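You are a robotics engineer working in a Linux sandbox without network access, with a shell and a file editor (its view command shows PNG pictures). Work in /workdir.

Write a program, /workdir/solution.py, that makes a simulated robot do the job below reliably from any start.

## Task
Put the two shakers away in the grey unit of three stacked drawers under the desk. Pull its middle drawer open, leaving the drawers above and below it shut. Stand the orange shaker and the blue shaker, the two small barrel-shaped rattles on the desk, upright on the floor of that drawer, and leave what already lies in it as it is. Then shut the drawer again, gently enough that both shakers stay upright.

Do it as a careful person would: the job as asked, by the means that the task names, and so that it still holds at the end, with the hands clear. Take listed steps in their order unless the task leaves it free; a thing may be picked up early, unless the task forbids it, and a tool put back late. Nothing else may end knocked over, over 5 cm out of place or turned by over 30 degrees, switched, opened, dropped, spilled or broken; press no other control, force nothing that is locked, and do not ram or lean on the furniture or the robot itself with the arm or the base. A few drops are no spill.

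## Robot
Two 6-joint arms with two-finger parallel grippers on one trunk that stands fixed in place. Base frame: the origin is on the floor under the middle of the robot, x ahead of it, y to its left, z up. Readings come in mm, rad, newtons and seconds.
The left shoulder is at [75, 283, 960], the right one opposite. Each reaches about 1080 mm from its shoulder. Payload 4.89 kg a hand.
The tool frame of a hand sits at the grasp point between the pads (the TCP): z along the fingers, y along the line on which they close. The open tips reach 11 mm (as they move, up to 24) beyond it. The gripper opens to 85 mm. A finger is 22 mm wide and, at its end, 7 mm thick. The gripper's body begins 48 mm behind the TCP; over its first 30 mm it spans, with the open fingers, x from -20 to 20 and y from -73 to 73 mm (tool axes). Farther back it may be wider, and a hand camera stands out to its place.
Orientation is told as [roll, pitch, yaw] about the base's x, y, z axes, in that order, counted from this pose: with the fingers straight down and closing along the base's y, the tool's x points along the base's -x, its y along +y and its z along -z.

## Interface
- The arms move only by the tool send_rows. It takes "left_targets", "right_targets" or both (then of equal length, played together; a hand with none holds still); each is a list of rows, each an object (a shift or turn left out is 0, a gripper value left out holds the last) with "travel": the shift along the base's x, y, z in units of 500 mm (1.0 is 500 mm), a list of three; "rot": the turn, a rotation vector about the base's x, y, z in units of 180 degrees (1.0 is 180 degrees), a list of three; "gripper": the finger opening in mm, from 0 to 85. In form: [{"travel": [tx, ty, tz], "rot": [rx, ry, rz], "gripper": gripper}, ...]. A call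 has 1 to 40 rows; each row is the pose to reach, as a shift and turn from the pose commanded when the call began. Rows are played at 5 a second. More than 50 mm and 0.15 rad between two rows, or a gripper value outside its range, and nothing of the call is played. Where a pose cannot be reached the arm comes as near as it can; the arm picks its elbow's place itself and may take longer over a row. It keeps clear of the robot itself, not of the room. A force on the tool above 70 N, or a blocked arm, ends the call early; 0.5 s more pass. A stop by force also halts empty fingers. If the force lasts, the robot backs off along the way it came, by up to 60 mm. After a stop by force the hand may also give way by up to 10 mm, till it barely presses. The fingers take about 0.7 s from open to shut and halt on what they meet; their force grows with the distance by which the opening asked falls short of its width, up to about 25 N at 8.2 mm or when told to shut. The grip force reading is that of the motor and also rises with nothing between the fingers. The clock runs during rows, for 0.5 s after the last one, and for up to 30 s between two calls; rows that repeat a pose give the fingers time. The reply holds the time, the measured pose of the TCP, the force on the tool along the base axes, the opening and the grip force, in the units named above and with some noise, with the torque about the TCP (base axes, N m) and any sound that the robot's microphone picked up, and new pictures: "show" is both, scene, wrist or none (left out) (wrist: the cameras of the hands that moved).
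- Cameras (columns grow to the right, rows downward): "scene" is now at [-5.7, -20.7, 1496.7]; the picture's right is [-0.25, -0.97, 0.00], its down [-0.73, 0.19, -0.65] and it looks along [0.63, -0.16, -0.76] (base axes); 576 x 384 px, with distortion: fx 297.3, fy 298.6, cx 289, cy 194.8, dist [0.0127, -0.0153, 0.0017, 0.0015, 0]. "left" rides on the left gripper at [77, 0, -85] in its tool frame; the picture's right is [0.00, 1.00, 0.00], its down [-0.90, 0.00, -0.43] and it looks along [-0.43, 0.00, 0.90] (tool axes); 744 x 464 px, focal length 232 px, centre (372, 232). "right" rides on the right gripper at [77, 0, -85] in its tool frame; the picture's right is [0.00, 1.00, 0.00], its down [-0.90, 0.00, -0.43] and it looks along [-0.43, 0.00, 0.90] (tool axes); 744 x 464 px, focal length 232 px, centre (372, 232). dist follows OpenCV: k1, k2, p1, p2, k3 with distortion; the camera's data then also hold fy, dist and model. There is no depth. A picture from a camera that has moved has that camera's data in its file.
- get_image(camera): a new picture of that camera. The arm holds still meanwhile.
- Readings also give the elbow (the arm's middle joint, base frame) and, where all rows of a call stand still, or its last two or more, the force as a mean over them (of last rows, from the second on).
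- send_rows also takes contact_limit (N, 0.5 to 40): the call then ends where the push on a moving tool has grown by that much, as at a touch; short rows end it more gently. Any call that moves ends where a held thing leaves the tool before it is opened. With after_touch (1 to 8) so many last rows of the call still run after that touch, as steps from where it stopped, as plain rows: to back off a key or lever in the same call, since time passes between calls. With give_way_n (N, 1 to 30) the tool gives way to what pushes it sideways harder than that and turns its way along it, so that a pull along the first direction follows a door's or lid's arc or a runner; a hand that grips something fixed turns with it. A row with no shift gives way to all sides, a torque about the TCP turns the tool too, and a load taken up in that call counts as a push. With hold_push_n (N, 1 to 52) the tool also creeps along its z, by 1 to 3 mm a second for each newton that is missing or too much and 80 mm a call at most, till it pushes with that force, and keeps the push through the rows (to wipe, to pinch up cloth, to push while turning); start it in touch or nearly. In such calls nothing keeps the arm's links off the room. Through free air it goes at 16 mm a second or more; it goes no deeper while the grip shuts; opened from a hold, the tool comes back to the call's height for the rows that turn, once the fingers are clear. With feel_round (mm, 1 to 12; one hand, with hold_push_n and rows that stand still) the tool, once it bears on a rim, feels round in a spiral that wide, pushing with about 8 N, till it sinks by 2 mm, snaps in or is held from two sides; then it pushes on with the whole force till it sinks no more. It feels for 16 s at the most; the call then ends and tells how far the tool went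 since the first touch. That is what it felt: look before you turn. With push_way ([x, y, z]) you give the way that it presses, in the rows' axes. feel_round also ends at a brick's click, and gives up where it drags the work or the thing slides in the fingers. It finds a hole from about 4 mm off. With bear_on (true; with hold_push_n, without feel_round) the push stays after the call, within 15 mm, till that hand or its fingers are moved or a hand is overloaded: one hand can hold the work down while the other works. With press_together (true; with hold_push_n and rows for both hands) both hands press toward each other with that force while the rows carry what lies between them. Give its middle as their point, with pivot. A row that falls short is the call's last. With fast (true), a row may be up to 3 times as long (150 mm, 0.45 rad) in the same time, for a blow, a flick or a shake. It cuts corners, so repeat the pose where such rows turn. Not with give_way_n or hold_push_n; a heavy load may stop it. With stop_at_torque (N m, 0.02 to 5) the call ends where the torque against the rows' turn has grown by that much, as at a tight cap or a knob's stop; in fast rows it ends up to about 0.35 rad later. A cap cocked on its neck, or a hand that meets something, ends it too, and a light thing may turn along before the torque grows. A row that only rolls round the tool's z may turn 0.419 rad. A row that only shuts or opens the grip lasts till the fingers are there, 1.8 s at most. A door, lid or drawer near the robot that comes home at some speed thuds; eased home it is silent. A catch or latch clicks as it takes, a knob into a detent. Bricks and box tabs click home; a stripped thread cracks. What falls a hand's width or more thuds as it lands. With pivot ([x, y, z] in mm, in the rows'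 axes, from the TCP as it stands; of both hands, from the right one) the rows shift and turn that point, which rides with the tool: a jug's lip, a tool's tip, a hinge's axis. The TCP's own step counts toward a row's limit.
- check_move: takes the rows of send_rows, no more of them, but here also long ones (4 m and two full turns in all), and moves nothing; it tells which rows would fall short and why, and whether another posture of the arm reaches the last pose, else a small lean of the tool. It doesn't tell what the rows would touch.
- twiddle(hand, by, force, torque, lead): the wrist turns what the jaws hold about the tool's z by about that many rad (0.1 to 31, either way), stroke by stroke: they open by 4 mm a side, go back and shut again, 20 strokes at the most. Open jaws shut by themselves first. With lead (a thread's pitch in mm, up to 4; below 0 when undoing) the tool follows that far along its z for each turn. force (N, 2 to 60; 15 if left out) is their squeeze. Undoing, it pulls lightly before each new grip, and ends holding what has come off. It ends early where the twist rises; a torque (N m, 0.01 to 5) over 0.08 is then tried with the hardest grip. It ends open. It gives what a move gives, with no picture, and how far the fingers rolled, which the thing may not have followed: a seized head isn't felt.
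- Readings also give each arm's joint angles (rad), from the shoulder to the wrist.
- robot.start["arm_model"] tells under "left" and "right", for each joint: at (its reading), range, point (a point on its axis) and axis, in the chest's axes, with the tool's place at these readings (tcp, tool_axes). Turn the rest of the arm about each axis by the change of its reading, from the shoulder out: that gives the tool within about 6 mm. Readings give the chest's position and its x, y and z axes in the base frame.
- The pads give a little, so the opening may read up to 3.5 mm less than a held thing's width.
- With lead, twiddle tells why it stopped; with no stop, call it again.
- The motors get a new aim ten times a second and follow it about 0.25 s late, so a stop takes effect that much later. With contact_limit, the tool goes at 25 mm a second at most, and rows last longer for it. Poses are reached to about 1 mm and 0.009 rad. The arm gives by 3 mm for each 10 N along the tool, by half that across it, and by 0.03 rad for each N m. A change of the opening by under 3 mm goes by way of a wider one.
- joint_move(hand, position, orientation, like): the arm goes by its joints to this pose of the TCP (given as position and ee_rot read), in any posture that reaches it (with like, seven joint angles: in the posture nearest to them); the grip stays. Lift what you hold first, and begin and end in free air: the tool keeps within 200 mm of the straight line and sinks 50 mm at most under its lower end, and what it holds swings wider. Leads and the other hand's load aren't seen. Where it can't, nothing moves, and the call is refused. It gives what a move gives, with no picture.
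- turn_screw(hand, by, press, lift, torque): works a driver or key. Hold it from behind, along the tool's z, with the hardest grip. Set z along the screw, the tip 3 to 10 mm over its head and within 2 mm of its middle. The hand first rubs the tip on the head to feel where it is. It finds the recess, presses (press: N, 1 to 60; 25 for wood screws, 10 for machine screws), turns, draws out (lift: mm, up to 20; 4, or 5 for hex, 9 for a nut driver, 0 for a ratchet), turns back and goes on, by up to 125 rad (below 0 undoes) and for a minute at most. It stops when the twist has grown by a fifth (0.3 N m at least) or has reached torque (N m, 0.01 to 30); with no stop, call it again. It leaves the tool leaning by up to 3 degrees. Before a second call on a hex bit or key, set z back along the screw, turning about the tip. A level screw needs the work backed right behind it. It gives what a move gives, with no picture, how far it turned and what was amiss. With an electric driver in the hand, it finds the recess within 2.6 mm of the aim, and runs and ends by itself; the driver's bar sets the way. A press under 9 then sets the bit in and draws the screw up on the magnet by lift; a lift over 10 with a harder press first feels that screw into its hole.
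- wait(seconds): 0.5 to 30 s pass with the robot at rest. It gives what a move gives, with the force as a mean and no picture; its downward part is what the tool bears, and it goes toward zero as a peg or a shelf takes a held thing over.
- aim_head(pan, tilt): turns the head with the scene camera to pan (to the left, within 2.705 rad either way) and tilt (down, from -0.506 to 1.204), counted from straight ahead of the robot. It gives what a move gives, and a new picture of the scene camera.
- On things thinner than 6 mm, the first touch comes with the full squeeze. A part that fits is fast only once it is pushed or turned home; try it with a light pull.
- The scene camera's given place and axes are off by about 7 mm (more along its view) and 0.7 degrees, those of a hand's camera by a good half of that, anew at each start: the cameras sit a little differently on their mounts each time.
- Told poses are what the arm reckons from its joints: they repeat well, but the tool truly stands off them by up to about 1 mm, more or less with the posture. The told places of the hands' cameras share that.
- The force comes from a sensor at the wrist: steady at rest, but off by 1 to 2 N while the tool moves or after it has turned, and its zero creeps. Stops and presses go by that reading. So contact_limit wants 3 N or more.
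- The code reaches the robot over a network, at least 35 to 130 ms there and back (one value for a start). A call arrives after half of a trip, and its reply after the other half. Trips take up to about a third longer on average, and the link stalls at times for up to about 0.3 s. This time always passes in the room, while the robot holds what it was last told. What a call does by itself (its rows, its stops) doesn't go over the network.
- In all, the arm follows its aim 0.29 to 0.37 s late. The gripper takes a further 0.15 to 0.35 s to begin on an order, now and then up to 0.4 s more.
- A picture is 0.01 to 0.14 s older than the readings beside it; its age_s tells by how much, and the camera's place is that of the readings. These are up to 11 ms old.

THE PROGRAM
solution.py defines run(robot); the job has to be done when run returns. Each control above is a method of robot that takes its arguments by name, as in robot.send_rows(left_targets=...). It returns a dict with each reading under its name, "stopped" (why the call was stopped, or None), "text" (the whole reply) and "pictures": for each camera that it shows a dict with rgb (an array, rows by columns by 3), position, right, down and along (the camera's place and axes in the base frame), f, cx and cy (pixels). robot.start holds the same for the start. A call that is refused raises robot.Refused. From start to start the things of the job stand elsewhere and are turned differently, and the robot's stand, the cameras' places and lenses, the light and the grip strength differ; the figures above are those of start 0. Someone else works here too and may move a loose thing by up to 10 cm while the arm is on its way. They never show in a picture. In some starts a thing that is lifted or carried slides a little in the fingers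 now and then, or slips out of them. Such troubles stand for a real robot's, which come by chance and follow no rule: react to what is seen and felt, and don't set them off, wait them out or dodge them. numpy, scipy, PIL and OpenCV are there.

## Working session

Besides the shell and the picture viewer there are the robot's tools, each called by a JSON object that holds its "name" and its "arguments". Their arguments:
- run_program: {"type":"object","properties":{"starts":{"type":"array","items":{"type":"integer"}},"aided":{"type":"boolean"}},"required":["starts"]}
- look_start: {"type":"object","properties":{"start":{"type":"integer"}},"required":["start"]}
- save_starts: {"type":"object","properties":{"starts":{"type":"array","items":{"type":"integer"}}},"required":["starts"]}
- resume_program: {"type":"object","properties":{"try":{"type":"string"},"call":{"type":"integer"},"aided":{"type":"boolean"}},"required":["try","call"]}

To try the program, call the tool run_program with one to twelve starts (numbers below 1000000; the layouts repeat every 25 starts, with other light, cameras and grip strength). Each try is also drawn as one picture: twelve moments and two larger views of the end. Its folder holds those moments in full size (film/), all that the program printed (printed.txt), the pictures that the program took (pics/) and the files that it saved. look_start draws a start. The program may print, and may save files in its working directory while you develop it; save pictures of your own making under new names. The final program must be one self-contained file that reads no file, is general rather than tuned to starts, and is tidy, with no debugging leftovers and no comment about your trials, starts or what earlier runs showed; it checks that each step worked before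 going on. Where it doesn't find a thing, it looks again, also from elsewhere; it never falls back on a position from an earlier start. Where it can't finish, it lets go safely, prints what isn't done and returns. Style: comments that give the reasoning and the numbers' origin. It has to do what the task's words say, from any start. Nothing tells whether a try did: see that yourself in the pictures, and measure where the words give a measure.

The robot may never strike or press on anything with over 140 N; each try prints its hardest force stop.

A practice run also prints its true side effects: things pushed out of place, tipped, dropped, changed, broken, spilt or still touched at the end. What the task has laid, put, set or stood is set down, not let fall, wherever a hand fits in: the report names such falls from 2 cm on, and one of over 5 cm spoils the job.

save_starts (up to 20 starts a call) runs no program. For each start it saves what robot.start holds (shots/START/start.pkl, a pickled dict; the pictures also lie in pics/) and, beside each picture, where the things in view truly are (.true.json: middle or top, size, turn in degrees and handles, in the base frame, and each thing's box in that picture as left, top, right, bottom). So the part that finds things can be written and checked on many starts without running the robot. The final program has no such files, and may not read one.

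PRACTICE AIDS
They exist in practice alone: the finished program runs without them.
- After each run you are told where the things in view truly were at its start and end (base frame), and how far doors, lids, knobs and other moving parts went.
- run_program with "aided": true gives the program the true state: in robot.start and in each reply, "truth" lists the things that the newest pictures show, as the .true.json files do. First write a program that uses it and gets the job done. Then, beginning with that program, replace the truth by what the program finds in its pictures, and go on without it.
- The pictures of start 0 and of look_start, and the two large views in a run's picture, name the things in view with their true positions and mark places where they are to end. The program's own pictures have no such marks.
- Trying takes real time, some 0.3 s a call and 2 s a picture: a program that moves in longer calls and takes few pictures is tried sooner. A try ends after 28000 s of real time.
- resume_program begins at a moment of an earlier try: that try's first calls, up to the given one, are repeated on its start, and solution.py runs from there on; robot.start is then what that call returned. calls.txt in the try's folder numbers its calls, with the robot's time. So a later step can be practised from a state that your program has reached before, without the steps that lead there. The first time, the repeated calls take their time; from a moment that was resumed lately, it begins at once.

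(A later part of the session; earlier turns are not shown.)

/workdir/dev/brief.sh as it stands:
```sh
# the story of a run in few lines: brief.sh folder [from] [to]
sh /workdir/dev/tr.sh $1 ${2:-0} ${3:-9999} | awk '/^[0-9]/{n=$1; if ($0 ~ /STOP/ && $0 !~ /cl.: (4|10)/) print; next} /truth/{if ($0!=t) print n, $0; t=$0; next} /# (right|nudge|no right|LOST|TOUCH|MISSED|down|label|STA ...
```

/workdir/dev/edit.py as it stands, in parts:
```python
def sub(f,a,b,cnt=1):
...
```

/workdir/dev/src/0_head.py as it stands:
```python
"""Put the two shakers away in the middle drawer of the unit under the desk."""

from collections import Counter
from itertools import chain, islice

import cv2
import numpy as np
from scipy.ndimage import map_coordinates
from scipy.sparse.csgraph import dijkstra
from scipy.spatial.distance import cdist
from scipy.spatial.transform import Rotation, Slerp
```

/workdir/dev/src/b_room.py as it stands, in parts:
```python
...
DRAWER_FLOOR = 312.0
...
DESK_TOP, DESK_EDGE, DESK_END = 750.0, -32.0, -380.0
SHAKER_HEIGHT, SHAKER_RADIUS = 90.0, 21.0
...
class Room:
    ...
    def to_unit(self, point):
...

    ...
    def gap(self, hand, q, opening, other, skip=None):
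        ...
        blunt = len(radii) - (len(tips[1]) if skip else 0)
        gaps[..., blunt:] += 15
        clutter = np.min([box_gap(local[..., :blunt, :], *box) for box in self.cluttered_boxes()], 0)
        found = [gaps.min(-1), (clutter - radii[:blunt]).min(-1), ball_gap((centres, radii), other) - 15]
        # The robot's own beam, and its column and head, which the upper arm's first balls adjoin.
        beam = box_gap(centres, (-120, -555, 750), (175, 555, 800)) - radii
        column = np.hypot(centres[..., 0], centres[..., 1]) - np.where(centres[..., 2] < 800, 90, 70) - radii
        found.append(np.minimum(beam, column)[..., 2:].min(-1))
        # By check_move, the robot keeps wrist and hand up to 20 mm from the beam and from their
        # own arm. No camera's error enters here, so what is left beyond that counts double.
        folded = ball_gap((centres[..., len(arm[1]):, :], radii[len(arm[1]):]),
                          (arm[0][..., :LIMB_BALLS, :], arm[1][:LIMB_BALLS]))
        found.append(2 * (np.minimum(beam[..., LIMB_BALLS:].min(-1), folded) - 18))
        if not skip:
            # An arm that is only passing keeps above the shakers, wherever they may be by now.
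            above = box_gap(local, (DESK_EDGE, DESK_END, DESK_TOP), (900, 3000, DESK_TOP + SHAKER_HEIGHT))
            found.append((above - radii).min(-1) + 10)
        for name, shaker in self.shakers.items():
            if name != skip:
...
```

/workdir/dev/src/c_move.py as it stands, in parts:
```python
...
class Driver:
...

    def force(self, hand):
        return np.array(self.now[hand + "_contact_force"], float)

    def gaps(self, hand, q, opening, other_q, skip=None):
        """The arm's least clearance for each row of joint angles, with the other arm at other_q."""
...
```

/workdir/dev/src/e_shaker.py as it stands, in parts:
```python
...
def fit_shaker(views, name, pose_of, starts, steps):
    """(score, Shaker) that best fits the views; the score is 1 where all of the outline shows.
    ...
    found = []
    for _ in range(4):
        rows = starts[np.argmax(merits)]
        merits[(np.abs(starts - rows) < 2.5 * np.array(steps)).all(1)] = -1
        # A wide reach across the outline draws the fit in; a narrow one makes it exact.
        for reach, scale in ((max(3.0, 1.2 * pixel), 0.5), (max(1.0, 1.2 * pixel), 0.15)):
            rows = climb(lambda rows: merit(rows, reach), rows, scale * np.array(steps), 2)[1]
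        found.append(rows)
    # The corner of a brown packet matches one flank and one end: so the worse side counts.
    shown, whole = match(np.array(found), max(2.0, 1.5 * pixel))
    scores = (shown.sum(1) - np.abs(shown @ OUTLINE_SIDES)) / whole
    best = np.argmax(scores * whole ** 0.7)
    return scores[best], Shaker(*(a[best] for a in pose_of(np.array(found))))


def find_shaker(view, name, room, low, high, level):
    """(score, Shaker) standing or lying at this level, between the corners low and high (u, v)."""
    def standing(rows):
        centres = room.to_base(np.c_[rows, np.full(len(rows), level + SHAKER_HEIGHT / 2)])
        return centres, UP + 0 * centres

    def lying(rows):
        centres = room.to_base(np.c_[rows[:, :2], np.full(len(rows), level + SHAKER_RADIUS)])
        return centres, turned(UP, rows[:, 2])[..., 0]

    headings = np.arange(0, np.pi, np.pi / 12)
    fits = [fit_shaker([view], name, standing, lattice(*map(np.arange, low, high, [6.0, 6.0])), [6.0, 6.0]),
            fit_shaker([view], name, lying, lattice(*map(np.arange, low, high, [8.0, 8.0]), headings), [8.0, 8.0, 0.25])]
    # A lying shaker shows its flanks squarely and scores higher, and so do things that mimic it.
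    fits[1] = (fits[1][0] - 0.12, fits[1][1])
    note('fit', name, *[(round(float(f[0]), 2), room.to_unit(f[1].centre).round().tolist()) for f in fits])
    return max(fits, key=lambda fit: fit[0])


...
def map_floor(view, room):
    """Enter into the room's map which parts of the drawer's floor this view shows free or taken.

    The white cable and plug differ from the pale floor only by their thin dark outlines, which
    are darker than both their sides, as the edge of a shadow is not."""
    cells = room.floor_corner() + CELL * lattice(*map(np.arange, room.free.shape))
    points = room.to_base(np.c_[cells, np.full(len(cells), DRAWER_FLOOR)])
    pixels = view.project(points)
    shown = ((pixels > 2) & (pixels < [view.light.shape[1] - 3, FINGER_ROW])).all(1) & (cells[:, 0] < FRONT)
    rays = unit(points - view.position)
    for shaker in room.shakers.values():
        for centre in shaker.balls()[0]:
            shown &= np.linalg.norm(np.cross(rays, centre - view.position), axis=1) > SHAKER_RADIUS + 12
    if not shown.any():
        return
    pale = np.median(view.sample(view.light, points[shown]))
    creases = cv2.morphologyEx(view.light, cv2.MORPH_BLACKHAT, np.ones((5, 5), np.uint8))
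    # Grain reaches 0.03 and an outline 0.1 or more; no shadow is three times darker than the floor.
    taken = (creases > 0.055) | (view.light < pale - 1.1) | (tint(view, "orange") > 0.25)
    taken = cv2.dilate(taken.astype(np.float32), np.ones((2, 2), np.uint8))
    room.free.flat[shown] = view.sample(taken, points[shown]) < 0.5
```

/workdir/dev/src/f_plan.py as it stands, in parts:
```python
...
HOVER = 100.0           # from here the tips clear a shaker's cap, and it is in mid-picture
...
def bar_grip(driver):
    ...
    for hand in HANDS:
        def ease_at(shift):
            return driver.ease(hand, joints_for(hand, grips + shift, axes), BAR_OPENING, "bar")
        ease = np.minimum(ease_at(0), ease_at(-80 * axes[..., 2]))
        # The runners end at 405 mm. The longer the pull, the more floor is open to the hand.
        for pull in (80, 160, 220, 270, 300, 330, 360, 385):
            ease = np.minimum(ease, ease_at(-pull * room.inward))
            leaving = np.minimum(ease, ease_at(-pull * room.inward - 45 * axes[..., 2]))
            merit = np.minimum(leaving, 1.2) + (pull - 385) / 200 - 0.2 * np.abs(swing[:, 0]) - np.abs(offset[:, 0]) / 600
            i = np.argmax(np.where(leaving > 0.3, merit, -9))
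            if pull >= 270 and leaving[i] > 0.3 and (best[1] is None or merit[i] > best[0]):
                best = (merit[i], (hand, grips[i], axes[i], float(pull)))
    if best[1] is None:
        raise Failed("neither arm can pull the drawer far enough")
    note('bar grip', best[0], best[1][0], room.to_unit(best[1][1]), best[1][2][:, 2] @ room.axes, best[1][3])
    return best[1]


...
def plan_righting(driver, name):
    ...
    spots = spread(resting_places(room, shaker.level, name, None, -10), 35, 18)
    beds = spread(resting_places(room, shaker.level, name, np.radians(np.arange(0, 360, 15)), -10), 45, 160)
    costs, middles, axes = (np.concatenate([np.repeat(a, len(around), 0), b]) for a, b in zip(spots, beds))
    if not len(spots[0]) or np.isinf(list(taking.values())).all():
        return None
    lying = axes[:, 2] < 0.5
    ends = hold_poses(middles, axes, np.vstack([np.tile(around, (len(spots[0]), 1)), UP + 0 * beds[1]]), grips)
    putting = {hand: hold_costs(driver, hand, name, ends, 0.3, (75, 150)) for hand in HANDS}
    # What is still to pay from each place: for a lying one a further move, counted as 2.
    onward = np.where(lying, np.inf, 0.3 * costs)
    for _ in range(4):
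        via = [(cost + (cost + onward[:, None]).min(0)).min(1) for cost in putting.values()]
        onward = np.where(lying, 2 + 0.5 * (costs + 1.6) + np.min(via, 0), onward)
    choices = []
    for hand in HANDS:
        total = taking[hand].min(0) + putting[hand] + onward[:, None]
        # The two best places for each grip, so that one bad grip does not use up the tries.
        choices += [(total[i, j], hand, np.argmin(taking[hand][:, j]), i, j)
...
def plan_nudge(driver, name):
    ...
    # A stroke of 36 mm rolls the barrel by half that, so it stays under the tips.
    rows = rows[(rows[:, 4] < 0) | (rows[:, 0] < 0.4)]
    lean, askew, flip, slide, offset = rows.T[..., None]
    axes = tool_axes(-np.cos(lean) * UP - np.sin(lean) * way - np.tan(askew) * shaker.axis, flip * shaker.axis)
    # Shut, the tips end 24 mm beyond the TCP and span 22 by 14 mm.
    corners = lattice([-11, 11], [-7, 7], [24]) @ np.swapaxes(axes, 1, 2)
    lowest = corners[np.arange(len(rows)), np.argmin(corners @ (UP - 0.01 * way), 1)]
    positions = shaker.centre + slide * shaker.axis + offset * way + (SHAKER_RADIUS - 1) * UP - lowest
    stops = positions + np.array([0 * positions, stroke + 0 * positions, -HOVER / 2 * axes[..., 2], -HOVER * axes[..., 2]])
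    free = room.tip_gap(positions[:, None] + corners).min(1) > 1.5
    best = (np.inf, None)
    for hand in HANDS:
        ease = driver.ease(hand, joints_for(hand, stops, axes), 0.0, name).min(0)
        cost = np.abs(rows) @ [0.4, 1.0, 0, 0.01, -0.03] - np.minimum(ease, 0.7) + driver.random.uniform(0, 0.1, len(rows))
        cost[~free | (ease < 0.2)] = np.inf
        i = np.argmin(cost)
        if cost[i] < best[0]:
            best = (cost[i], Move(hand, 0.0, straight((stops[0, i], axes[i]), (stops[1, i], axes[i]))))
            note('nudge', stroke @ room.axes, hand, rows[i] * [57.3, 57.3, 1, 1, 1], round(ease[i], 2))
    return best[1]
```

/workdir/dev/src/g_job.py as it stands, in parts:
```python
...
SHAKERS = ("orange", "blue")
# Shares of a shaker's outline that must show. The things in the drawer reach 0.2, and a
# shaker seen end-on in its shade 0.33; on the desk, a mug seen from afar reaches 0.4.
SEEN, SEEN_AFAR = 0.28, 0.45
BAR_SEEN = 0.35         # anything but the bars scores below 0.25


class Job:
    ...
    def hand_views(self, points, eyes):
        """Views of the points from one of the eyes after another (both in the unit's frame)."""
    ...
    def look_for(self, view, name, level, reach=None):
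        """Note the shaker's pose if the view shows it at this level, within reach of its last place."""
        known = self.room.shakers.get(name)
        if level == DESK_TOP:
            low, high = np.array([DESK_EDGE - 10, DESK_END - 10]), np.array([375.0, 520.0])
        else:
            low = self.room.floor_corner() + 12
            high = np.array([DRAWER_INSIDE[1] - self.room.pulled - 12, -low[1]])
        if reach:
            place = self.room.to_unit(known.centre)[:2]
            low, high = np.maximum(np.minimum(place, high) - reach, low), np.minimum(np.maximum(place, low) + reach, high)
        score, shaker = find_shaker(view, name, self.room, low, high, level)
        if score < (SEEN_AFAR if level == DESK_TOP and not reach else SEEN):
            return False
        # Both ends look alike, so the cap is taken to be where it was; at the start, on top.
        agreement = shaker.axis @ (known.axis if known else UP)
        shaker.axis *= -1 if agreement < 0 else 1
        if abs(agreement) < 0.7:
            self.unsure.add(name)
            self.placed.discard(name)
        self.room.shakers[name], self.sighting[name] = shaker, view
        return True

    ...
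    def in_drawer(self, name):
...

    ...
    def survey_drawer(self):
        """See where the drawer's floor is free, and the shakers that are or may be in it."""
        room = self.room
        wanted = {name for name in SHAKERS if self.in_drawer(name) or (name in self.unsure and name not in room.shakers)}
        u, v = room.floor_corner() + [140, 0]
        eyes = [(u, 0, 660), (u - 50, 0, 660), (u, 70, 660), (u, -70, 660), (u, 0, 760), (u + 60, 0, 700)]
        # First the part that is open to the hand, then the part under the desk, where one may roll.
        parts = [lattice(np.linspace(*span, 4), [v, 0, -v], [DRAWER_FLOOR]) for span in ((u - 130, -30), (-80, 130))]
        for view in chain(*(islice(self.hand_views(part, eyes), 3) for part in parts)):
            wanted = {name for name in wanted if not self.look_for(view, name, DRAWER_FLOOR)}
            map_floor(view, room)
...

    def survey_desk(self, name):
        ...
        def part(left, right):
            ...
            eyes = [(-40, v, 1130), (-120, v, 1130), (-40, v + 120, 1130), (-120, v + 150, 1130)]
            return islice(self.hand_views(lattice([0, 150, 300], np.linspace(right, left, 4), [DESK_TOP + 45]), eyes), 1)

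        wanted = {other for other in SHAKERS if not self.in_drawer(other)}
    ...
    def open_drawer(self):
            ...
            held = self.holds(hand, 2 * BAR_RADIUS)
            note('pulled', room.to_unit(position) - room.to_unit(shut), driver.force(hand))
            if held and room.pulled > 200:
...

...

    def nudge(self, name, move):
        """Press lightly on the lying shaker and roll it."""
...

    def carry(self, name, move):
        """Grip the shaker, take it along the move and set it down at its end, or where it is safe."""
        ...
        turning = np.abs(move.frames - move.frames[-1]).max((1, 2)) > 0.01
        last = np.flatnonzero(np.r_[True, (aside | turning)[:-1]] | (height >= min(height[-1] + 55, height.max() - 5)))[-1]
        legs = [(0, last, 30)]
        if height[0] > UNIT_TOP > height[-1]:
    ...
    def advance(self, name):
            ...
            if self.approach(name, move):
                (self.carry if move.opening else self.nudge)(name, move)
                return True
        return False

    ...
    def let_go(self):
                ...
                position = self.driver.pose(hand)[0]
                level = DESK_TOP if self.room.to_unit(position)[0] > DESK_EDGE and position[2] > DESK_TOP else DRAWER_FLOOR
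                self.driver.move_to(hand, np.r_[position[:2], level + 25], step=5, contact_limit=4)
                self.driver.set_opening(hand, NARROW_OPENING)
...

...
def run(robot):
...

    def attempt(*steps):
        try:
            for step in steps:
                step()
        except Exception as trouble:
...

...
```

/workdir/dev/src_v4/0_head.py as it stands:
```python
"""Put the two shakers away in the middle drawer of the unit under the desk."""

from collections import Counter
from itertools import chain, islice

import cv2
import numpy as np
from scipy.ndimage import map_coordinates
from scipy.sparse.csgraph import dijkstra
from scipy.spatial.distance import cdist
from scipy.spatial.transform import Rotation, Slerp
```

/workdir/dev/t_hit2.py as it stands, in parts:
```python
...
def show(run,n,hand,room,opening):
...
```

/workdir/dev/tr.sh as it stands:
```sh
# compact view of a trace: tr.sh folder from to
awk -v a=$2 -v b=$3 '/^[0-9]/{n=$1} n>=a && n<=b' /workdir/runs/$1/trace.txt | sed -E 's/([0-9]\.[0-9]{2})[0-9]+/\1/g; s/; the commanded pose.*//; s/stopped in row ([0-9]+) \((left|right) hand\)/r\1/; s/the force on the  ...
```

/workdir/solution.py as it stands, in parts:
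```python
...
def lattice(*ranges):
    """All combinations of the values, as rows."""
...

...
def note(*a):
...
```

```bash
cd /workdir/dev; cp -r src src_v5; python3 - <<'EOF'
from edit import *
# comments
sub('b_room.py','''        # By check_move, the robot keeps wrist and hand up to 20 mm from the beam and from their
        # own arm. No camera's error enters here, so what is left beyond that counts double.
''','''        # The robot's own guard holds wrist and hand nearly 20 mm off the beam and off their arm.
        # No camera's error enters here, so what is left beyond that counts double.
''')
sub('e_shaker.py','''    # The corner of a brown packet matches one flank and one end: so the worse side counts.
''','''    # The corner of a brown packet can match one flank and one end, so the worse side counts.
''')
sub('e_shaker.py','''    # Grain reaches 0.03 and an outline 0.1 or more; no shadow is three times darker than the floor.
''','''    # Between a camera's grain (3 %) and an outline (10 %); and no shadow is three times darker than the floor.
''')
sub('e_shaker.py','''    headings = np.arange(0, np.pi, np.pi / 12)
    fits = [fit_shaker([view], name, standing, lattice(*map(np.arange, low, high, [6.0, 6.0])), [6.0, 6.0]),
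            fit_shaker([view], name, lying, lattice(*map(np.arange, low, high, [8.0, 8.0]), headings), [8.0, 8.0, 0.25])]
''','''    places = lattice(*map(np.arange, low, high, [6.0, 6.0]))
    beds = lattice(*map(np.arange, low, high, [8.0, 8.0]), np.arange(0, np.pi, np.pi / 12))
    fits = [fit_shaker([view], name, standing, places, [6.0, 6.0]),
            fit_shaker([view], name, lying, beds, [8.0, 8.0, 0.25])]
''')
sub('f_plan.py','''            merit = np.minimum(leaving, 1.2) + (pull - 385) / 200 - 0.2 * np.abs(swing[:, 0]) - np.abs(offset[:, 0]) / 600
''','''            merit = np.minimum(leaving, 1.2) + pull / 200 - (0.2 * np.abs(swing) + np.abs(offset) / 600)[:, 0]
''')
sub('f_plan.py','''    stops = positions + np.array([0 * positions, stroke + 0 * positions, -HOVER / 2 * axes[..., 2], -HOVER * axes[..., 2]])
''','''    stops = np.array([positions, positions + stroke, *(positions - back * axes[..., 2] for back in (HOVER / 2, HOVER))])
''')
sub('f_plan.py','''        cost = np.abs(rows) @ [0.4, 1.0, 0, 0.01, -0.03] - np.minimum(ease, 0.7) + driver.random.uniform(0, 0.1, len(rows))
''','''        cost = np.abs(rows) @ [0.4, 1.0, 0, 0.01, -0.03] - np.minimum(ease, 0.7)
        cost += driver.random.uniform(0, 0.1, len(rows))
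''')
sub('f_plan.py','''    # What is still to pay from each place: for a lying one a further move, counted as 2.
''','''    # What is still to pay from each place: for a lying one up to four more moves, each counted as 2.
''')
sub('g_job.py','''# Shares of a shaker's outline that must show. The things in the drawer reach 0.2, and a
# shaker seen end-on in its shade 0.33; on the desk, a mug seen from afar reaches 0.4.
SEEN, SEEN_AFAR = 0.28, 0.45
BAR_SEEN = 0.35         # anything but the bars scores below 0.25
''','''# Shares of a shaker's outline that must show. End-on in the drawer's shade only a third of it
# does. More is asked on the desk, where from afar a mug has much the same shape.
SEEN, SEEN_AFAR = 0.28, 0.45
BAR_SEEN = 0.35         # the share of a bar that must show; edges and gloss give only scraps of one
''')
sub('g_job.py','''            low, high = np.maximum(np.minimum(place, high) - reach, low), np.minimum(np.maximum(place, low) + reach, high)
''','''            place = np.clip(place, low, high)
            low, high = np.maximum(place - reach, low), np.minimum(place + reach, high)
''')
sub('g_job.py','''        wanted = {name for name in SHAKERS if self.in_drawer(name) or (name in self.unsure and name not in room.shakers)}
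''','''        wanted = set(filter(self.in_drawer, SHAKERS)) | (self.unsure - room.shakers.keys())
''')
sub('g_job.py','''            return islice(self.hand_views(lattice([0, 150, 300], np.linspace(right, left, 4), [DESK_TOP + 45]), eyes), 1)
''','''            points = lattice([0, 150, 300], np.linspace(right, left, 4), [DESK_TOP + SHAKER_HEIGHT / 2])
            return islice(self.hand_views(points, eyes), 1)
''')
sub('g_job.py','''        last = np.flatnonzero(np.r_[True, (aside | turning)[:-1]] | (height >= min(height[-1] + 55, height.max() - 5)))[-1]
''','''        high = height >= min(height[-1] + 55, height.max() - 5)
        last = np.flatnonzero(np.r_[True, (aside | turning)[:-1]] | high)[-1]
''')
sub('g_job.py','''                level = DESK_TOP if self.room.to_unit(position)[0] > DESK_EDGE and position[2] > DESK_TOP else DRAWER_FLOOR
''','''                over_desk = self.room.to_unit(position)[0] > DESK_EDGE and position[2] > DESK_TOP
                level = DESK_TOP if over_desk else DRAWER_FLOOR
''')
sub('g_job.py','''    def attempt(*steps):
        try:
''','''    def attempt(*steps):
        """Run steps till one breaks off. Whatever the reason, the hands must then let go safely."""
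        try:
''')
EOF
cat > final.sh <<'EOF'
cd /workdir/dev; cat src/*.py | grep -v '^ *note(' > ../solution.py; python3 -m py_compile ../solution.py && wc -l ../solution.py; grep -n "note(\|_tb" ../solution.py; awk 'length>120{print FNR": "length}' ../solution.py
EOF
sh final.sh
cat > t_unused.py <<'EOF'
import ast,re,sys
s=open('/workdir/solution.py').read(); t=ast.parse(s)
names=set()
for n in ast.walk(t):
    if isinstance(n,(ast.FunctionDef,ast.ClassDef)): names.add(n.name)
    if isinstance(n,ast.Name) and isinstance(n.ctx,ast.Store): names.add(n.id)
    if isinstance(n,ast.alias): names.add(n.asname or n.name)
    if isinstance(n,ast.Attribute) and isinstance(n.ctx,ast.Store): names.add(n.attr)
loads={n.id for n in ast.walk(t) if isinstance(n,ast.Name) and isinstance(n.ctx,ast.Load)}|{n.attr for n in ast.walk(t) if isinstance(n,ast.Attribute) and isinstance(n.ctx,ast.Load)}
print('unused global',names-loads)
for f in ast.walk(t):
    if isinstance(f,ast.FunctionDef):
        st={n.id for n in ast.walk(f) if isinstance(n,ast.Name) and isinstance(n.ctx,ast.Store)}|{a.arg for a in f.args.args}
        ld={n.id for n in ast.walk(f) if isinstance(n,ast.Name) and isinstance(n.ctx,ast.Load)}
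        if st-ld-{'_','self'}: print(f.name,st-ld-{'_','self'})
import builtins
print('undefined',{n.id for n in ast.walk(t) if isinstance(n,ast.Name) and isinstance(n.ctx,ast.Load)}-names-set(dir(builtins))-{a.arg for f in ast.walk(t) if isinstance(f,ast.arguments) for a in f.args+([f.vararg] if f.vararg else [])+([f.kwarg] if f.kwarg else [])})
EOF
python3 t_unused.py
```

```text
1639 ../solution.py
unused global {'run', 'force', '_', '__init__'}
nudge {'name'}
undefined {'trouble'}
```

```bash
cd /workdir/dev; python3 - <<'EOF'
from edit import *
sub('c_move.py','''    def force(self, hand):
        return np.array(self.now[hand + "_contact_force"], float)

''','')
sub('g_job.py',"room.to_unit(shut), driver.force(hand))","room.to_unit(shut))")
sub('g_job.py','''    def nudge(self, name, move):''','''    def nudge(self, move):''')
sub('g_job.py','''                (self.carry if move.opening else self.nudge)(name, move)
                return True
''','''                if move.opening:
                    self.carry(name, move)
                else:
                    self.nudge(move)
                return True
''')
sub('0_head.py','''"""Put the two shakers away in the middle drawer of the unit under the desk."""
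''','''"""Put the two shakers away in the middle drawer of the unit under the desk.

The unit is found by its three bars, each shaker by its coloured outline. A hand pulls the middle
drawer open. Each shaker is carried upright to a free spot on the drawer's floor and lowered till it
touches, and the drawer is eased shut once a picture shows both standing. A shaker that has been
moved, has slid in the fingers or has fallen is looked for and taken again.

Lengths are in mm, angles in rad, forces in N.
"""
''')
EOF
sh final.sh; python3 t_unused.py; sh build.sh dbg.py; timeout 400 python3 t_plan.py 0 5 2>&1 | tail -12 | cut -c1-200
```

```text
1647 ../solution.py
unused global {'run', '_', '__init__'}
undefined {'trouble'}
1710 ../solution.py
0 45 r 385.0 2.74 r0:1.04 l-40:1.15 | 40/95/2 40/125/2 40/29/2 40/22/3 40/49/3 40/52/2 40/43/2 40/41/3 40/95/2 40/33/2 40/30/3 40/40/4 40/22/3 40/29/3 10s
1 45 r 385.0 2.69 r-24:1.15 r-24:1.24 | 40/95/2 40/72/2 40/28/2 40/21/4 40/44/3 40/46/2 40/58/2 40/45/4 40/46/2 40/47/2 40/21/4(2s) 40/28/3 18s
2 45 r 385.0 2.74 r-12:1.31 r-24:1.31 | 40/95/2 40/125/2 40/29/2 40/22/3 40/49/3 40/52/2 40/57/2 40/41/3 40/46/2 40/52/2 40/22/3 40/29/3 10s
3 45 r 385.0 2.69 r-12:1.31 l12:0.92 | 40/95/2 40/83/2 40/28/2 40/21/4 40/44/3 40/52/2 40/57/2 40/45/4 40/95/2 40/52/2 40/34/2 40/54/3 40/21/3 40/26/3 14s
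4 0 l 330.0 2.39 l0:0.83 r-12:0.87 | 40/95/2 40/38/3 40/38/4 18/28/4(9s) 28/21/4(2s) 40/42/3 40/52/2 40/55/2 40/42/3 40/95/2 40/52/2 40/49/2 40/49/4 18/20/4(21s) 28/28/4(7s) 50s
```

{"name": "run_program", "arguments": {"starts": [1,32,33,38,29,39], "aided": false}}

```text
start 1: the program ran to its end; ended at 154 s after 64 calls; force stops 0; side effects: none; picture: runs/032_start1/film.png
truly, at the start (base frame, mm): middle drawer unit drawer middle [847.0, 268.0, 349.0], slid to 0.0 (shut 0.0, open 405.0); shaker middle [691.0, 350.0, 795.0], turned -80.0 degrees; shaker middle [805.0, 177.0, 795.0], turned 157.0 degrees; marker middle [784.0, 429.0, 757.0], turned -41.0 degrees; drive middle [762.0, 536.0, 808.0], turned -45.0 degrees; pen middle [639.0, 575.0, 754.0], turned -48.0 degrees; charger switch middle [863.0, 420.0, 780.0], turned to -12.0 degrees (shut -12.0, open 12.0); copy button middle [681.0, 627.0, 805.0], slid to -0.0 (shut 0.0, open 2.0); drive middle [792.0, 566.0, 808.0], turned -45.0 degrees
truly, at the end (base frame, mm): middle drawer unit drawer middle [847.0, 268.0, 349.0], slid to -0.0 (shut 0.0, open 405.0); shaker middle [873.0, 357.0, 357.0], turned -64.0 degrees; shaker middle [903.0, 269.0, 357.0], turned 172.0 degrees; dock switch middle [625.0, 682.0, 806.0], turned to -12.0 degrees (shut -12.0, open 12.0); pen middle [639.0, 575.0, 754.0], turned -48.0 degrees; copy button middle [681.0, 627.0, 805.0], slid to -0.0 (shut 0.0, open 2.0); microphone switch middle [442.0, 846.0, 866.0], turned to -12.0 degrees (shut -12.0, open 12.0); drive middle [762.0, 536.0, 808.0], turned -45.0 degrees; drive dock middle [673.0, 674.0, 777.0], turned -45.0 degrees
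truly, parts that move: middle drawer unit drawer slides from 0 (shut) to 405 (open) mm: 0 at the start, 0 to 383.6 on the way, -0 at the end; charger switch turns from -12 (shut) to 12 (open) degrees: -12 at the start, -12 to -12 on the way, -12 at the end; copy button slides from 0 (shut) to 2 (open) mm: -0 at the start, -0 to -0 on the way, -0 at the end; dock switch turns from -12 (shut) to 12 (open) degrees: -12 at the start, -12 to -12 on the way, -12 at the end; top drawer unit drawer slides from 0 (shut) to 405 (open) mm: 0 at the start, 0 to 0 on the way, 0 at the end; bottom drawer unit drawer slides from 0 (shut) to 405 (open) mm: 0 at the start, 0 to 0 on the way, 0 at the end; microphone switch turns from -12 (shut) to 12 (open) degrees: -12 at the start, -12 to -12 on the way, -12 at the end; second spring contact slides from 0 (shut) to 4 (open) mm: -0 at the start, -0 to -0 on the way, -0 at the end
Both shakers stand in the middle drawer, and it is shut.

start 32: the program ran to its end; ended at 236 s after 67 calls; force stops 0; side effects: none; picture: runs/032_start32/film.png
truly, at the start (base frame, mm): middle drawer unit drawer middle [888.0, 40.0, 349.0], slid to 0.0 (shut 0.0, open 405.0); shaker middle [835.0, 279.0, 795.0], turned -64.0 degrees; shaker middle [924.0, -237.0, 795.0], turned -159.0 degrees; guitar pick middle [969.0, -219.0, 751.0], turned -90.0 degrees; guitar pick middle [1013.0, -265.0, 751.0], turned -40.0 degrees; marker middle [958.0, 198.0, 757.0], turned -86.0 degrees; tin lid middle [1000.0, -140.0, 778.0], turned -90.0 degrees; pen middle [959.0, 404.0, 754.0], turned -93.0 degrees; drive middle [1018.0, 290.0, 808.0], turned -90.0 degrees; pick tin middle [1000.0, -140.0, 765.0], turned -90.0 degrees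; guitar pick middle [1059.0, -222.0, 751.0], turned 10.0 degrees; copy button middle [1025.0, 412.0, 805.0], slid to -0.0 (shut 0.0, open 2.0); charger switch middle [1007.0, 136.0, 780.0], turned to -12.0 degrees (shut -12.0, open 12.0); drive middle [1060.0, 290.0, 808.0], turned -90.0 degrees
truly, at the end (base frame, mm): middle drawer unit drawer middle [888.0, 40.0, 349.0], slid to -0.0 (shut 0.0, open 405.0)
truly, parts that move: middle drawer unit drawer slides from 0 (shut) to 405 (open) mm: 0 at the start, 0 to 331.3 on the way, -0 at the end; copy button slides from 0 (shut) to 2 (open) mm: -0 at the start, -0 to -0 on the way, -0 at the end; charger switch turns from -12 (shut) to 12 (open) degrees: -12 at the start, -12 to -12 on the way, -12 at the end; top drawer unit drawer slides from 0 (shut) to 405 (open) mm: 0 at the start, 0 to 0 on the way, 0 at the end; bottom drawer unit drawer slides from 0 (shut) to 405 (open) mm: 0 at the start, 0 to 0 on the way, 0 at the end; dock switch turns from -12 (shut) to 12 (open) degrees: -12 at the start, -12 to -12 on the way, -12 at the end; second spring contact slides from 0 (shut) to 4 (open) mm: -0 at the start, -0 to -0 on the way, -0 at the end
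Both shakers stand in the middle drawer, and it is shut.

start 33: the program ran to its end; ended at 150 s after 63 calls; force stops 0; side effects: none; picture: runs/032_start33/film.png
truly, at the start (base frame, mm): middle drawer unit drawer middle [918.0, 197.0, 349.0], slid to 0.0 (shut 0.0, open 405.0); shaker middle [928.0, 97.0, 795.0], turned -72.0 degrees; shaker middle [912.0, -60.0, 795.0], turned -167.0 degrees; drive middle [833.0, 466.0, 808.0], turned -45.0 degrees; pen middle [710.0, 504.0, 754.0], turned -48.0 degrees; copy button middle [751.0, 557.0, 805.0], slid to -0.0 (shut 0.0, open 2.0); marker middle [855.0, 358.0, 757.0], turned -41.0 degrees; drive middle [862.0, 495.0, 808.0], turned -45.0 degrees; dock switch middle [696.0, 611.0, 806.0], turned to -12.0 degrees (shut -12.0, open 12.0); charger switch middle [934.0, 349.0, 780.0], turned to -12.0 degrees (shut -12.0, open 12.0); drive rack middle [862.0, 495.0, 765.0], turned -45.0 degrees; drive middle [892.0, 525.0, 808.0], turned -45.0 degrees; drive dock middle [744.0, 603.0, 777.0], turned -45.0 degrees; first spring contact middle [958.0, 364.0, 776.0], slid to -0.0 (shut 0.0, open 4.0); battery charger middle [977.0, 356.0, 765.0], turned -45.0 degrees
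truly, at the end (base frame, mm): middle drawer unit drawer middle [918.0, 197.0, 349.0], slid to 0.0 (shut 0.0, open 405.0); shaker middle [1003.0, 208.0, 357.0], turned -152.0 degrees; microphone switch middle [513.0, 775.0, 866.0], turned to -12.0 degrees (shut -12.0, open 12.0); dock switch middle [696.0, 611.0, 806.0], turned to -12.0 degrees (shut -12.0, open 12.0); microphone middle [519.0, 803.0, 862.0], turned -45.0 degrees; copy button middle [751.0, 557.0, 805.0], slid to -0.0 (shut 0.0, open 2.0); pen middle [710.0, 504.0, 754.0], turned -48.0 degrees
truly, parts that move: middle drawer unit drawer slides from 0 (shut) to 405 (open) mm: 0 at the start, 0 to 384.7 on the way, 0 at the end; copy button slides from 0 (shut) to 2 (open) mm: -0 at the start, -0 to -0 on the way, -0 at the end; dock switch turns from -12 (shut) to 12 (open) degrees: -12 at the start, -12 to -12 on the way, -12 at the end; charger switch turns from -12 (shut) to 12 (open) degrees: -12 at the start, -12 to -12 on the way, -12 at the end; first spring contact slides from 0 (shut) to 4 (open) mm: -0 at the start, -0 to -0 on the way, -0 at the end; top drawer unit drawer slides from 0 (shut) to 405 (open) mm: 0 at the start, 0 to 0 on the way, 0 at the end; bottom drawer unit drawer slides from 0 (shut) to 405 (open) mm: 0 at the start, 0 to 0 on the way, 0 at the end; second spring contact slides from 0 (shut) to 4 (open) mm: -0 at the start, -0 to -0 on the way, -0 at the end
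Both shakers stand in the middle drawer, and it is shut.

start 38: the program ran to its end; ended at 185 s after 81 calls; force stops 0; side effects: none; picture: runs/032_start38/film.png
truly, at the start (base frame, mm): middle drawer unit drawer middle [883.0, 232.0, 349.0], slid to 0.0 (shut 0.0, open 405.0); shaker middle [699.0, 330.0, 795.0], turned -26.0 degrees; shaker middle [946.0, -124.0, 795.0], turned 127.0 degrees; pen middle [675.0, 539.0, 754.0], turned -48.0 degrees; drive middle [798.0, 501.0, 808.0], turned -45.0 degrees; marker middle [820.0, 393.0, 757.0], turned -41.0 degrees; copy button middle [716.0, 592.0, 805.0], slid to -0.0 (shut 0.0, open 2.0); drive middle [827.0, 530.0, 808.0], turned -45.0 degrees; dock switch middle [661.0, 647.0, 806.0], turned to -12.0 degrees (shut -12.0, open 12.0); charger switch middle [899.0, 384.0, 780.0], turned to -12.0 degrees (shut -12.0, open 12.0); drive rack middle [827.0, 530.0, 765.0], turned -45.0 degrees
truly, at the end (base frame, mm): middle drawer unit drawer middle [883.0, 232.0, 349.0], slid to -0.0 (shut 0.0, open 405.0); shaker middle [947.0, 243.0, 357.0], turned -17.0 degrees; dock switch middle [661.0, 647.0, 806.0], turned to -12.0 degrees (shut -12.0, open 12.0); copy button middle [716.0, 592.0, 805.0], slid to -0.0 (shut 0.0, open 2.0); pen middle [675.0, 539.0, 754.0], turned -48.0 degrees; microphone middle [484.0, 838.0, 862.0], turned -45.0 degrees; drive dock middle [709.0, 638.0, 777.0], turned -45.0 degrees
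truly, parts that move: middle drawer unit drawer slides from 0 (shut) to 405 (open) mm: 0 at the start, 0 to 384.1 on the way, -0 at the end; copy button slides from 0 (shut) to 2 (open) mm: -0 at the start, -0 to -0 on the way, -0 at the end; dock switch turns from -12 (shut) to 12 (open) degrees: -12 at the start, -12 to -12 on the way, -12 at the end; charger switch turns from -12 (shut) to 12 (open) degrees: -12 at the start, -12 to -12 on the way, -12 at the end; top drawer unit drawer slides from 0 (shut) to 405 (open) mm: 0 at the start, 0 to 0 on the way, 0 at the end; bottom drawer unit drawer slides from 0 (shut) to 405 (open) mm: 0 at the start, 0 to 0 on the way, 0 at the end; microphone switch turns from -12 (shut) to 12 (open) degrees: -12 at the start, -12 to -12 on the way, -12 at the end
Both shakers stand in the middle drawer, and it is shut.

start 29: the program ran to its end; ended at 272 s after 70 calls; force stops 0; side effects: none; picture: runs/032_start29/film.png
truly, at the start (base frame, mm): middle drawer unit drawer middle [888.0, 40.0, 349.0], slid to 0.0 (shut 0.0, open 405.0); shaker middle [800.0, 281.0, 795.0], turned 25.0 degrees; shaker middle [870.0, -196.0, 795.0], turned -12.0 degrees
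truly, at the end (base frame, mm): middle drawer unit drawer middle [888.0, 40.0, 349.0], slid to 0.0 (shut 0.0, open 405.0)
truly, parts that move: middle drawer unit drawer slides from 0 (shut) to 405 (open) mm: 0 at the start, 0 to 360.8 on the way, 0 at the end; top drawer unit drawer slides from 0 (shut) to 405 (open) mm: 0 at the start, 0 to 0 on the way, 0 at the end; bottom drawer unit drawer slides from 0 (shut) to 405 (open) mm: 0 at the start, 0 to 0 on the way, 0 at the end; copy button slides from 0 (shut) to 2 (open) mm: -0 at the start, -0 to -0 on the way, -0 at the end; charger switch turns from -12 (shut) to 12 (open) degrees: -12 at the start, -12 to -12 on the way, -12 at the end; dock switch turns from -12 (shut) to 12 (open) degrees: -12 at the start, -12 to -12 on the way, -12 at the end; second spring contact slides from 0 (shut) to 4 (open) mm: -0 at the start, -0 to -0 on the way, -0 at the end; first spring contact slides from 0 (shut) to 4 (open) mm: -0 at the start, -0 to -0 on the way, -0 at the end
Both shakers stand in the middle drawer, and it is shut.

start 39: the program ran to its end; ended at 241 s after 68 calls; force stops 0; side effects: none; picture: runs/032_start39/film.png
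truly, at the start (base frame, mm): middle drawer unit drawer middle [888.0, 40.0, 349.0], slid to 0.0 (shut 0.0, open 405.0); shaker middle [824.0, 206.0, 795.0], turned 33.0 degrees; shaker middle [721.0, -249.0, 795.0], turned 166.0 degrees; guitar pick middle [969.0, -219.0, 751.0], turned -90.0 degrees; tin lid middle [1000.0, -140.0, 778.0], turned -90.0 degrees; pick tin middle [1000.0, -140.0, 765.0], turned -90.0 degrees; guitar pick middle [1013.0, -265.0, 751.0], turned -40.0 degrees; marker middle [958.0, 198.0, 757.0], turned -86.0 degrees; guitar pick middle [1059.0, -222.0, 751.0], turned 10.0 degrees
truly, at the end (base frame, mm): middle drawer unit drawer middle [888.0, 40.0, 349.0], slid to 0.0 (shut 0.0, open 405.0)
truly, parts that move: middle drawer unit drawer slides from 0 (shut) to 405 (open) mm: 0 at the start, 0 to 360.9 on the way, 0 at the end; top drawer unit drawer slides from 0 (shut) to 405 (open) mm: 0 at the start, 0 to 0 on the way, 0 at the end; bottom drawer unit drawer slides from 0 (shut) to 405 (open) mm: 0 at the start, 0 to 0 on the way, 0 at the end; charger switch turns from -12 (shut) to 12 (open) degrees: -12 at the start, -12 to -12 on the way, -12 at the end; copy button slides from 0 (shut) to 2 (open) mm: -0 at the start, -0 to -0 on the way, -0 at the end; second spring contact slides from 0 (shut) to 4 (open) mm: -0 at the start, -0 to -0 on the way, -0 at the end; first spring contact slides from 0 (shut) to 4 (open) mm: -0 at the start, -0 to -0 on the way, -0 at the end; dock switch turns from -12 (shut) to 12 (open) degrees: -12 at the start, -12 to -12 on the way, -12 at the end
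Both shakers stand in the middle drawer, and it is shut.
```

```bash
cd /workdir/dev; cat t_sum.py; cat t_press.py; python3 t_sum.py 032; python3 t_press.py '../runs/032*' | tail -20; for s in 1 32 33 38 29 39; do echo == $s; sh brief.sh 032_start$s; grep cpu ../runs/032_start$s/trace.txt; done
```

```text
"""per run: notable events; and a sheet of the last drawer picture before shutting"""
import pickle,glob,re,sys,os,cv2,numpy as np
ims=[]
for run in sorted(glob.glob('../runs/'+sys.argv[1]+'_*')):
    ev=[]
    if os.path.exists(run+'/log.pkl'):
        log=pickle.load(open(run+'/log.pkl','rb'))
        for n,(name,kw,rep) in enumerate(log):
            for l in (rep.get('text') or '').split('\n'):
                if 'leant' in l or 'thud' in l or 'left the tool' in l or 'its limit' in l or 'short' in l or 'blocked' in l: ev.append(f'{n}:{l[:60]}')
        for l in open(run+'/trace.txt'):
            w=l.split()
            if not w: continue
            if w[0]!='#': n=w[0]; continue
            l=l.replace('np.float64','')
            num=[float(x) for x in re.findall(r'-?\d+\.?\d*(?:e-?\d+)?',l)]
            if w[1] in('LOST','TOUCH','MISSED','right','nudge','no','Traceback','STAGED'): ev.append(f'{n}:{w[1]}')
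            if w[1]=='slide' and (abs(num[3]-num[1])>3 or num[2]<0.6*num[0]): ev.append(f'{n}:slide{np.round(num,1).tolist()}')
            if w[1]=='down' and (abs(num[0])>3 or 'False' in l): ev.append(f'{n}:down {num[0]:.0f} {w[-1]}')
            if w[1]=='near' and (np.hypot(num[1],num[2])>10): ev.append(f'{n}:near{np.round(num[1:3]).tolist()}')
            if w[1]=='again' and num[0]<0.5: ev.append(f'{n}:again{num[0]}')
            if w[1]=='bar' and w[2]!='grip' and (num[0]<0.6 or abs(num[1])>9): ev.append(f'{n}:bar{np.round(num,2).tolist()}')
            if w[1]=='unit' and num[0]<0.55: ev.append(f'{n}:unit{num[0]:.2f}')
            if w[1]=='route' and num[0]<18: ev.append(f'{n}:route{num[0]}')
            if w[1]=='shut': ev.append(f'shut{num[0]:.1f}')
    print(run[8:],*ev)
    fs=sorted(glob.glob(run+'/pics/*.png'))
    import json
    pick=[f for f in fs if 'scene' not in f and 600<json.load(open(f[:-4]+'.json'))['position'][2]<790 and json.load(open(f[:-4]+'.json'))['along'][2]<-0.85]
    if pick:
        im=cv2.imread(pick[-1])[:290,142:602]; im=(255*(im/255.)**0.75).astype(np.uint8)
        cv2.putText(im,run[17:],(4,16),0,.6,(0,255,0),2); ims.append(cv2.resize(im,None,fx=.8,fy=.8,interpolation=cv2.INTER_AREA))
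while len(ims)%4: ims.append(0*ims[0])
cv2.imwrite('../view/sum.png',np.vstack([np.hstack(ims[i:i+4]) for i in range(0,len(ims),4)]))
import pickle,glob,re,sys
for f in sorted(sum([glob.glob('../runs/'+p+'/log.pkl') for p in sys.argv[1:]],[])):
    log=pickle.load(open(f,'rb'))
    for n,(name,kw,rep) in enumerate(log):
        for l in (rep.get('text','') or '').split('\n'):
            if 'leant' in l:
                h='left' if 'left' in l else 'right'
                print(f[8:-8],n,l,rep.get(h+'_joint angles'))
032_start1 shut0.7
032_start29 13:route14.0 58:route10.0 shut0.8
032_start32 55:route14.0 shut0.5
032_start33 shut1.1
032_start38 20:near[-3.0, -11.0] 22:near[-3.0, -10.0] 27:slide[0.6, 0.7, 0.3, 8.1] 28:down 20 True 44:slide[0.6, -2.0, 0.7, 2.8] 46:down 3 True shut1.9
032_start39 14:route10.0 shut0.6
== 1
27 # slide ((0.68), (0.5)) 0.66 0.10
29 # down -0.19 True
45 # slide ((0.56), (-0.5)) 0.59 -0.20
47 # down 0.10 True
59 # shut 0.68 True
   # cpu 22.673358674
== 32
27 # slide ((0.65), (-1.39)) 0.64 -0.79
29 # down -0.10 True
46 # slide ((0.49), (1.10)) 0.58 0.79
48 # down 0.80 True
62 # shut 0.53 True
   # cpu 59.44174773500001
== 33
26 # slide ((0.61), (1.10)) 0.65 0.29
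28 # down 0.5 True
44 # slide ((0.44), (0.79)) 0.53 0.5
46 # down -0.19 True
58 # shut 1.13 True
   # cpu 13.968908443
== 38
27 # slide ((0.63), (0.70)) 0.25 8.10
28 # down 20.29 True
44 # slide ((0.64), (-2)) 0.71 2.79
46 # down 3.10 True
62 # slide ((0.48), (-1.20)) 0.55 -1.20
64 # down -0.30 True
76 # shut 1.88 True
   # cpu 18.188702665999998
== 29
30 # slide ((0.75), (-0.20)) 0.69 0.5
32 # down -0.30 True
49 # slide ((0.51), (-1.29)) 0.64 -0.70
51 # down -0.60 True
65 # shut 0.81 True
   # cpu 194.79150812100002
== 39
28 # slide ((0.71), (0.5)) 0.58 -2.20
30 # down 0.69 True
47 # slide ((0.59), (0)) 0.66 0.39
49 # down -0.30 True
63 # shut 0.62 True
   # cpu 53.530463398
```

```bash
cd /workdir/dev; cat t_route.py; for s in 29 39 32; do echo == $s; grep -n "route\|bar grip\|pulled" ../runs/032_start$s/trace.txt | sed 's/np.float64//g' | cut -c1-150; done; python3 t_press.py '032*'
```

```text
from t_plan import *
i=int(sys.argv[1]);rng=np.random.default_rng(i)
for seed in range(int(sys.argv[2])):
    st=load(i);room=Room(*(st['o'][:2]+rng.normal(0,3,2)),np.arctan2(st['R'][1,0],st['R'][0,0])+rng.normal(0,.01));d=Fake(room);d.random=np.random.default_rng(seed)
    hand,shut,axes,pull=bar_grip(d)
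    room.pulled=pull;barq=joints_for(hand,shut-pull*room.inward-45*axes[:,2],axes);d.q[hand]=barq;d.w[hand]=34.
    if seed==0 and len(sys.argv)>3:
        p,f=tool_pose(hand,barq)
        for r,b in ((0,0),(40,0),(80,0),(120,0),(160,0),(260,0),(0,40),(0,80),(80,80)):
            q=joints_for(hand,p+r*UP-b*f[:,2],f)[None];print(r,b,q,joint_ease(q),d.gaps(hand,q,34,rest_joints(other_hand(hand))))
    u,v=room.floor_corner()+[140,0]
    d.see(lattice(np.linspace(u-130,-30,4),[v,0,-v],[DRAWER_FLOOR]),[(u, 0, 660), (u - 50, 0, 660), (u, 70, 660), (u, -70, 660), (u, 0, 760), (u + 60, 0, 700)])
    if seed%2: d.travel(hand,rest_joints(hand))
    d.go(hand,barq,34.)
    print(i,pull,*d.out,flush=True)
== 29
3:   # route 40 [160.24  95.13] 2 1
5:   # route 40 [159.47  51.21] 3 3
9:   # bar grip 2.374163192526096 left [ -3.47   1.04 372.78] [ 0.58 -0.17 -0.8 ] 360.0
10:   # route 40 [51.81 95.13] 4 13
13:   # route 18 [95.08 17.54] 4 27
21:   # pulled [-361.08    5.11    0.02]
25:   # route 14 [19.55 95.13] 4 10
29:   # route 40 [94.58 84.37] 3 4
34:   # route 40 [ 84.25 101.74] 3 3
41:   # route 40 [101.84  95.13] 2 1
43:   # route 40 [94.98 52.01] 2 1
64:   # route 40 [54.9  84.37] 2 1
71:   # route 40 [ 84.13 123.48] 3 3
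76:   # route 40 [123.82  95.13] 2 1
78:   # route 40 [95.05 52.  ] 2 1
99:   # route 40 [81.89 84.37] 2 1
106:   # route 40 [84.15 95.13] 3 5
109:   # route 10 [94.94 20.81] 4 66
123:   # route 28 [18.94 95.13] 4 15
== 39
3:   # route 40 [127.49  95.13] 2 1
5:   # route 40 [144.05  25.23] 4 51
10:   # bar grip 2.374163192526066 left [ -3.47   1.04 372.78] [ 0.58 -0.17 -0.8 ] 360.0
11:   # route 28 [26.11 95.13] 4 19
14:   # route 28 [95.28 17.54] 4 28
22:   # pulled [-361.2     4.54   -0.38]
26:   # route 10 [18.99 84.49] 3 4
32:   # route 40 [ 84.35 122.91] 3 3
39:   # route 40 [123.18  52.01] 2 1
60:   # route 40 [70.09 84.49] 2 1
67:   # route 40 [ 84.62 122.91] 3 5
73:   # route 40 [123.2   95.13] 2 1
75:   # route 40 [96.1  52.01] 2 1
96:   # route 40 [40.79 84.49] 2 1
103:   # route 40 [84.48 95.13] 3 13
106:   # route 18 [95.48 20.6 ] 4 57
120:   # route 40 [18.27 95.13] 4 17
== 32
3:   # route 40 [110.83  95.13] 2 1
5:   # route 40 [147.27  22.67] 3 24
9:   # bar grip 2.411848915907396 left [ -3.86  30.   372.6 ] [ 0.64  0.   -0.77] 330.0
11:   # route 40 [23.13 29.4 ] 2 1
15:   # route 40 [22.99 29.4 ] 2 1
21:   # pulled [-332.03    2.01   -0.1 ]
25:   # route 18 [13.62 56.88] 5 25
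31:   # route 40 [ 58.11 123.09] 3 4
37:   # route 40 [123.2  52. ] 2 1
58:   # route 40 [82.46 56.88] 2 1
65:   # route 40 [ 56.81 123.09] 3 7
70:   # route 40 [122.5   95.13] 2 1
72:   # route 40 [96.19 52.01] 2 1
93:   # route 40 [57.54 56.88] 2 1
100:   # route 40 [56.64 95.13] 3 7
103:   # route 14 [95.78 13.44] 4 38
117:   # route 18 [30.08 95.13] 3 34
```

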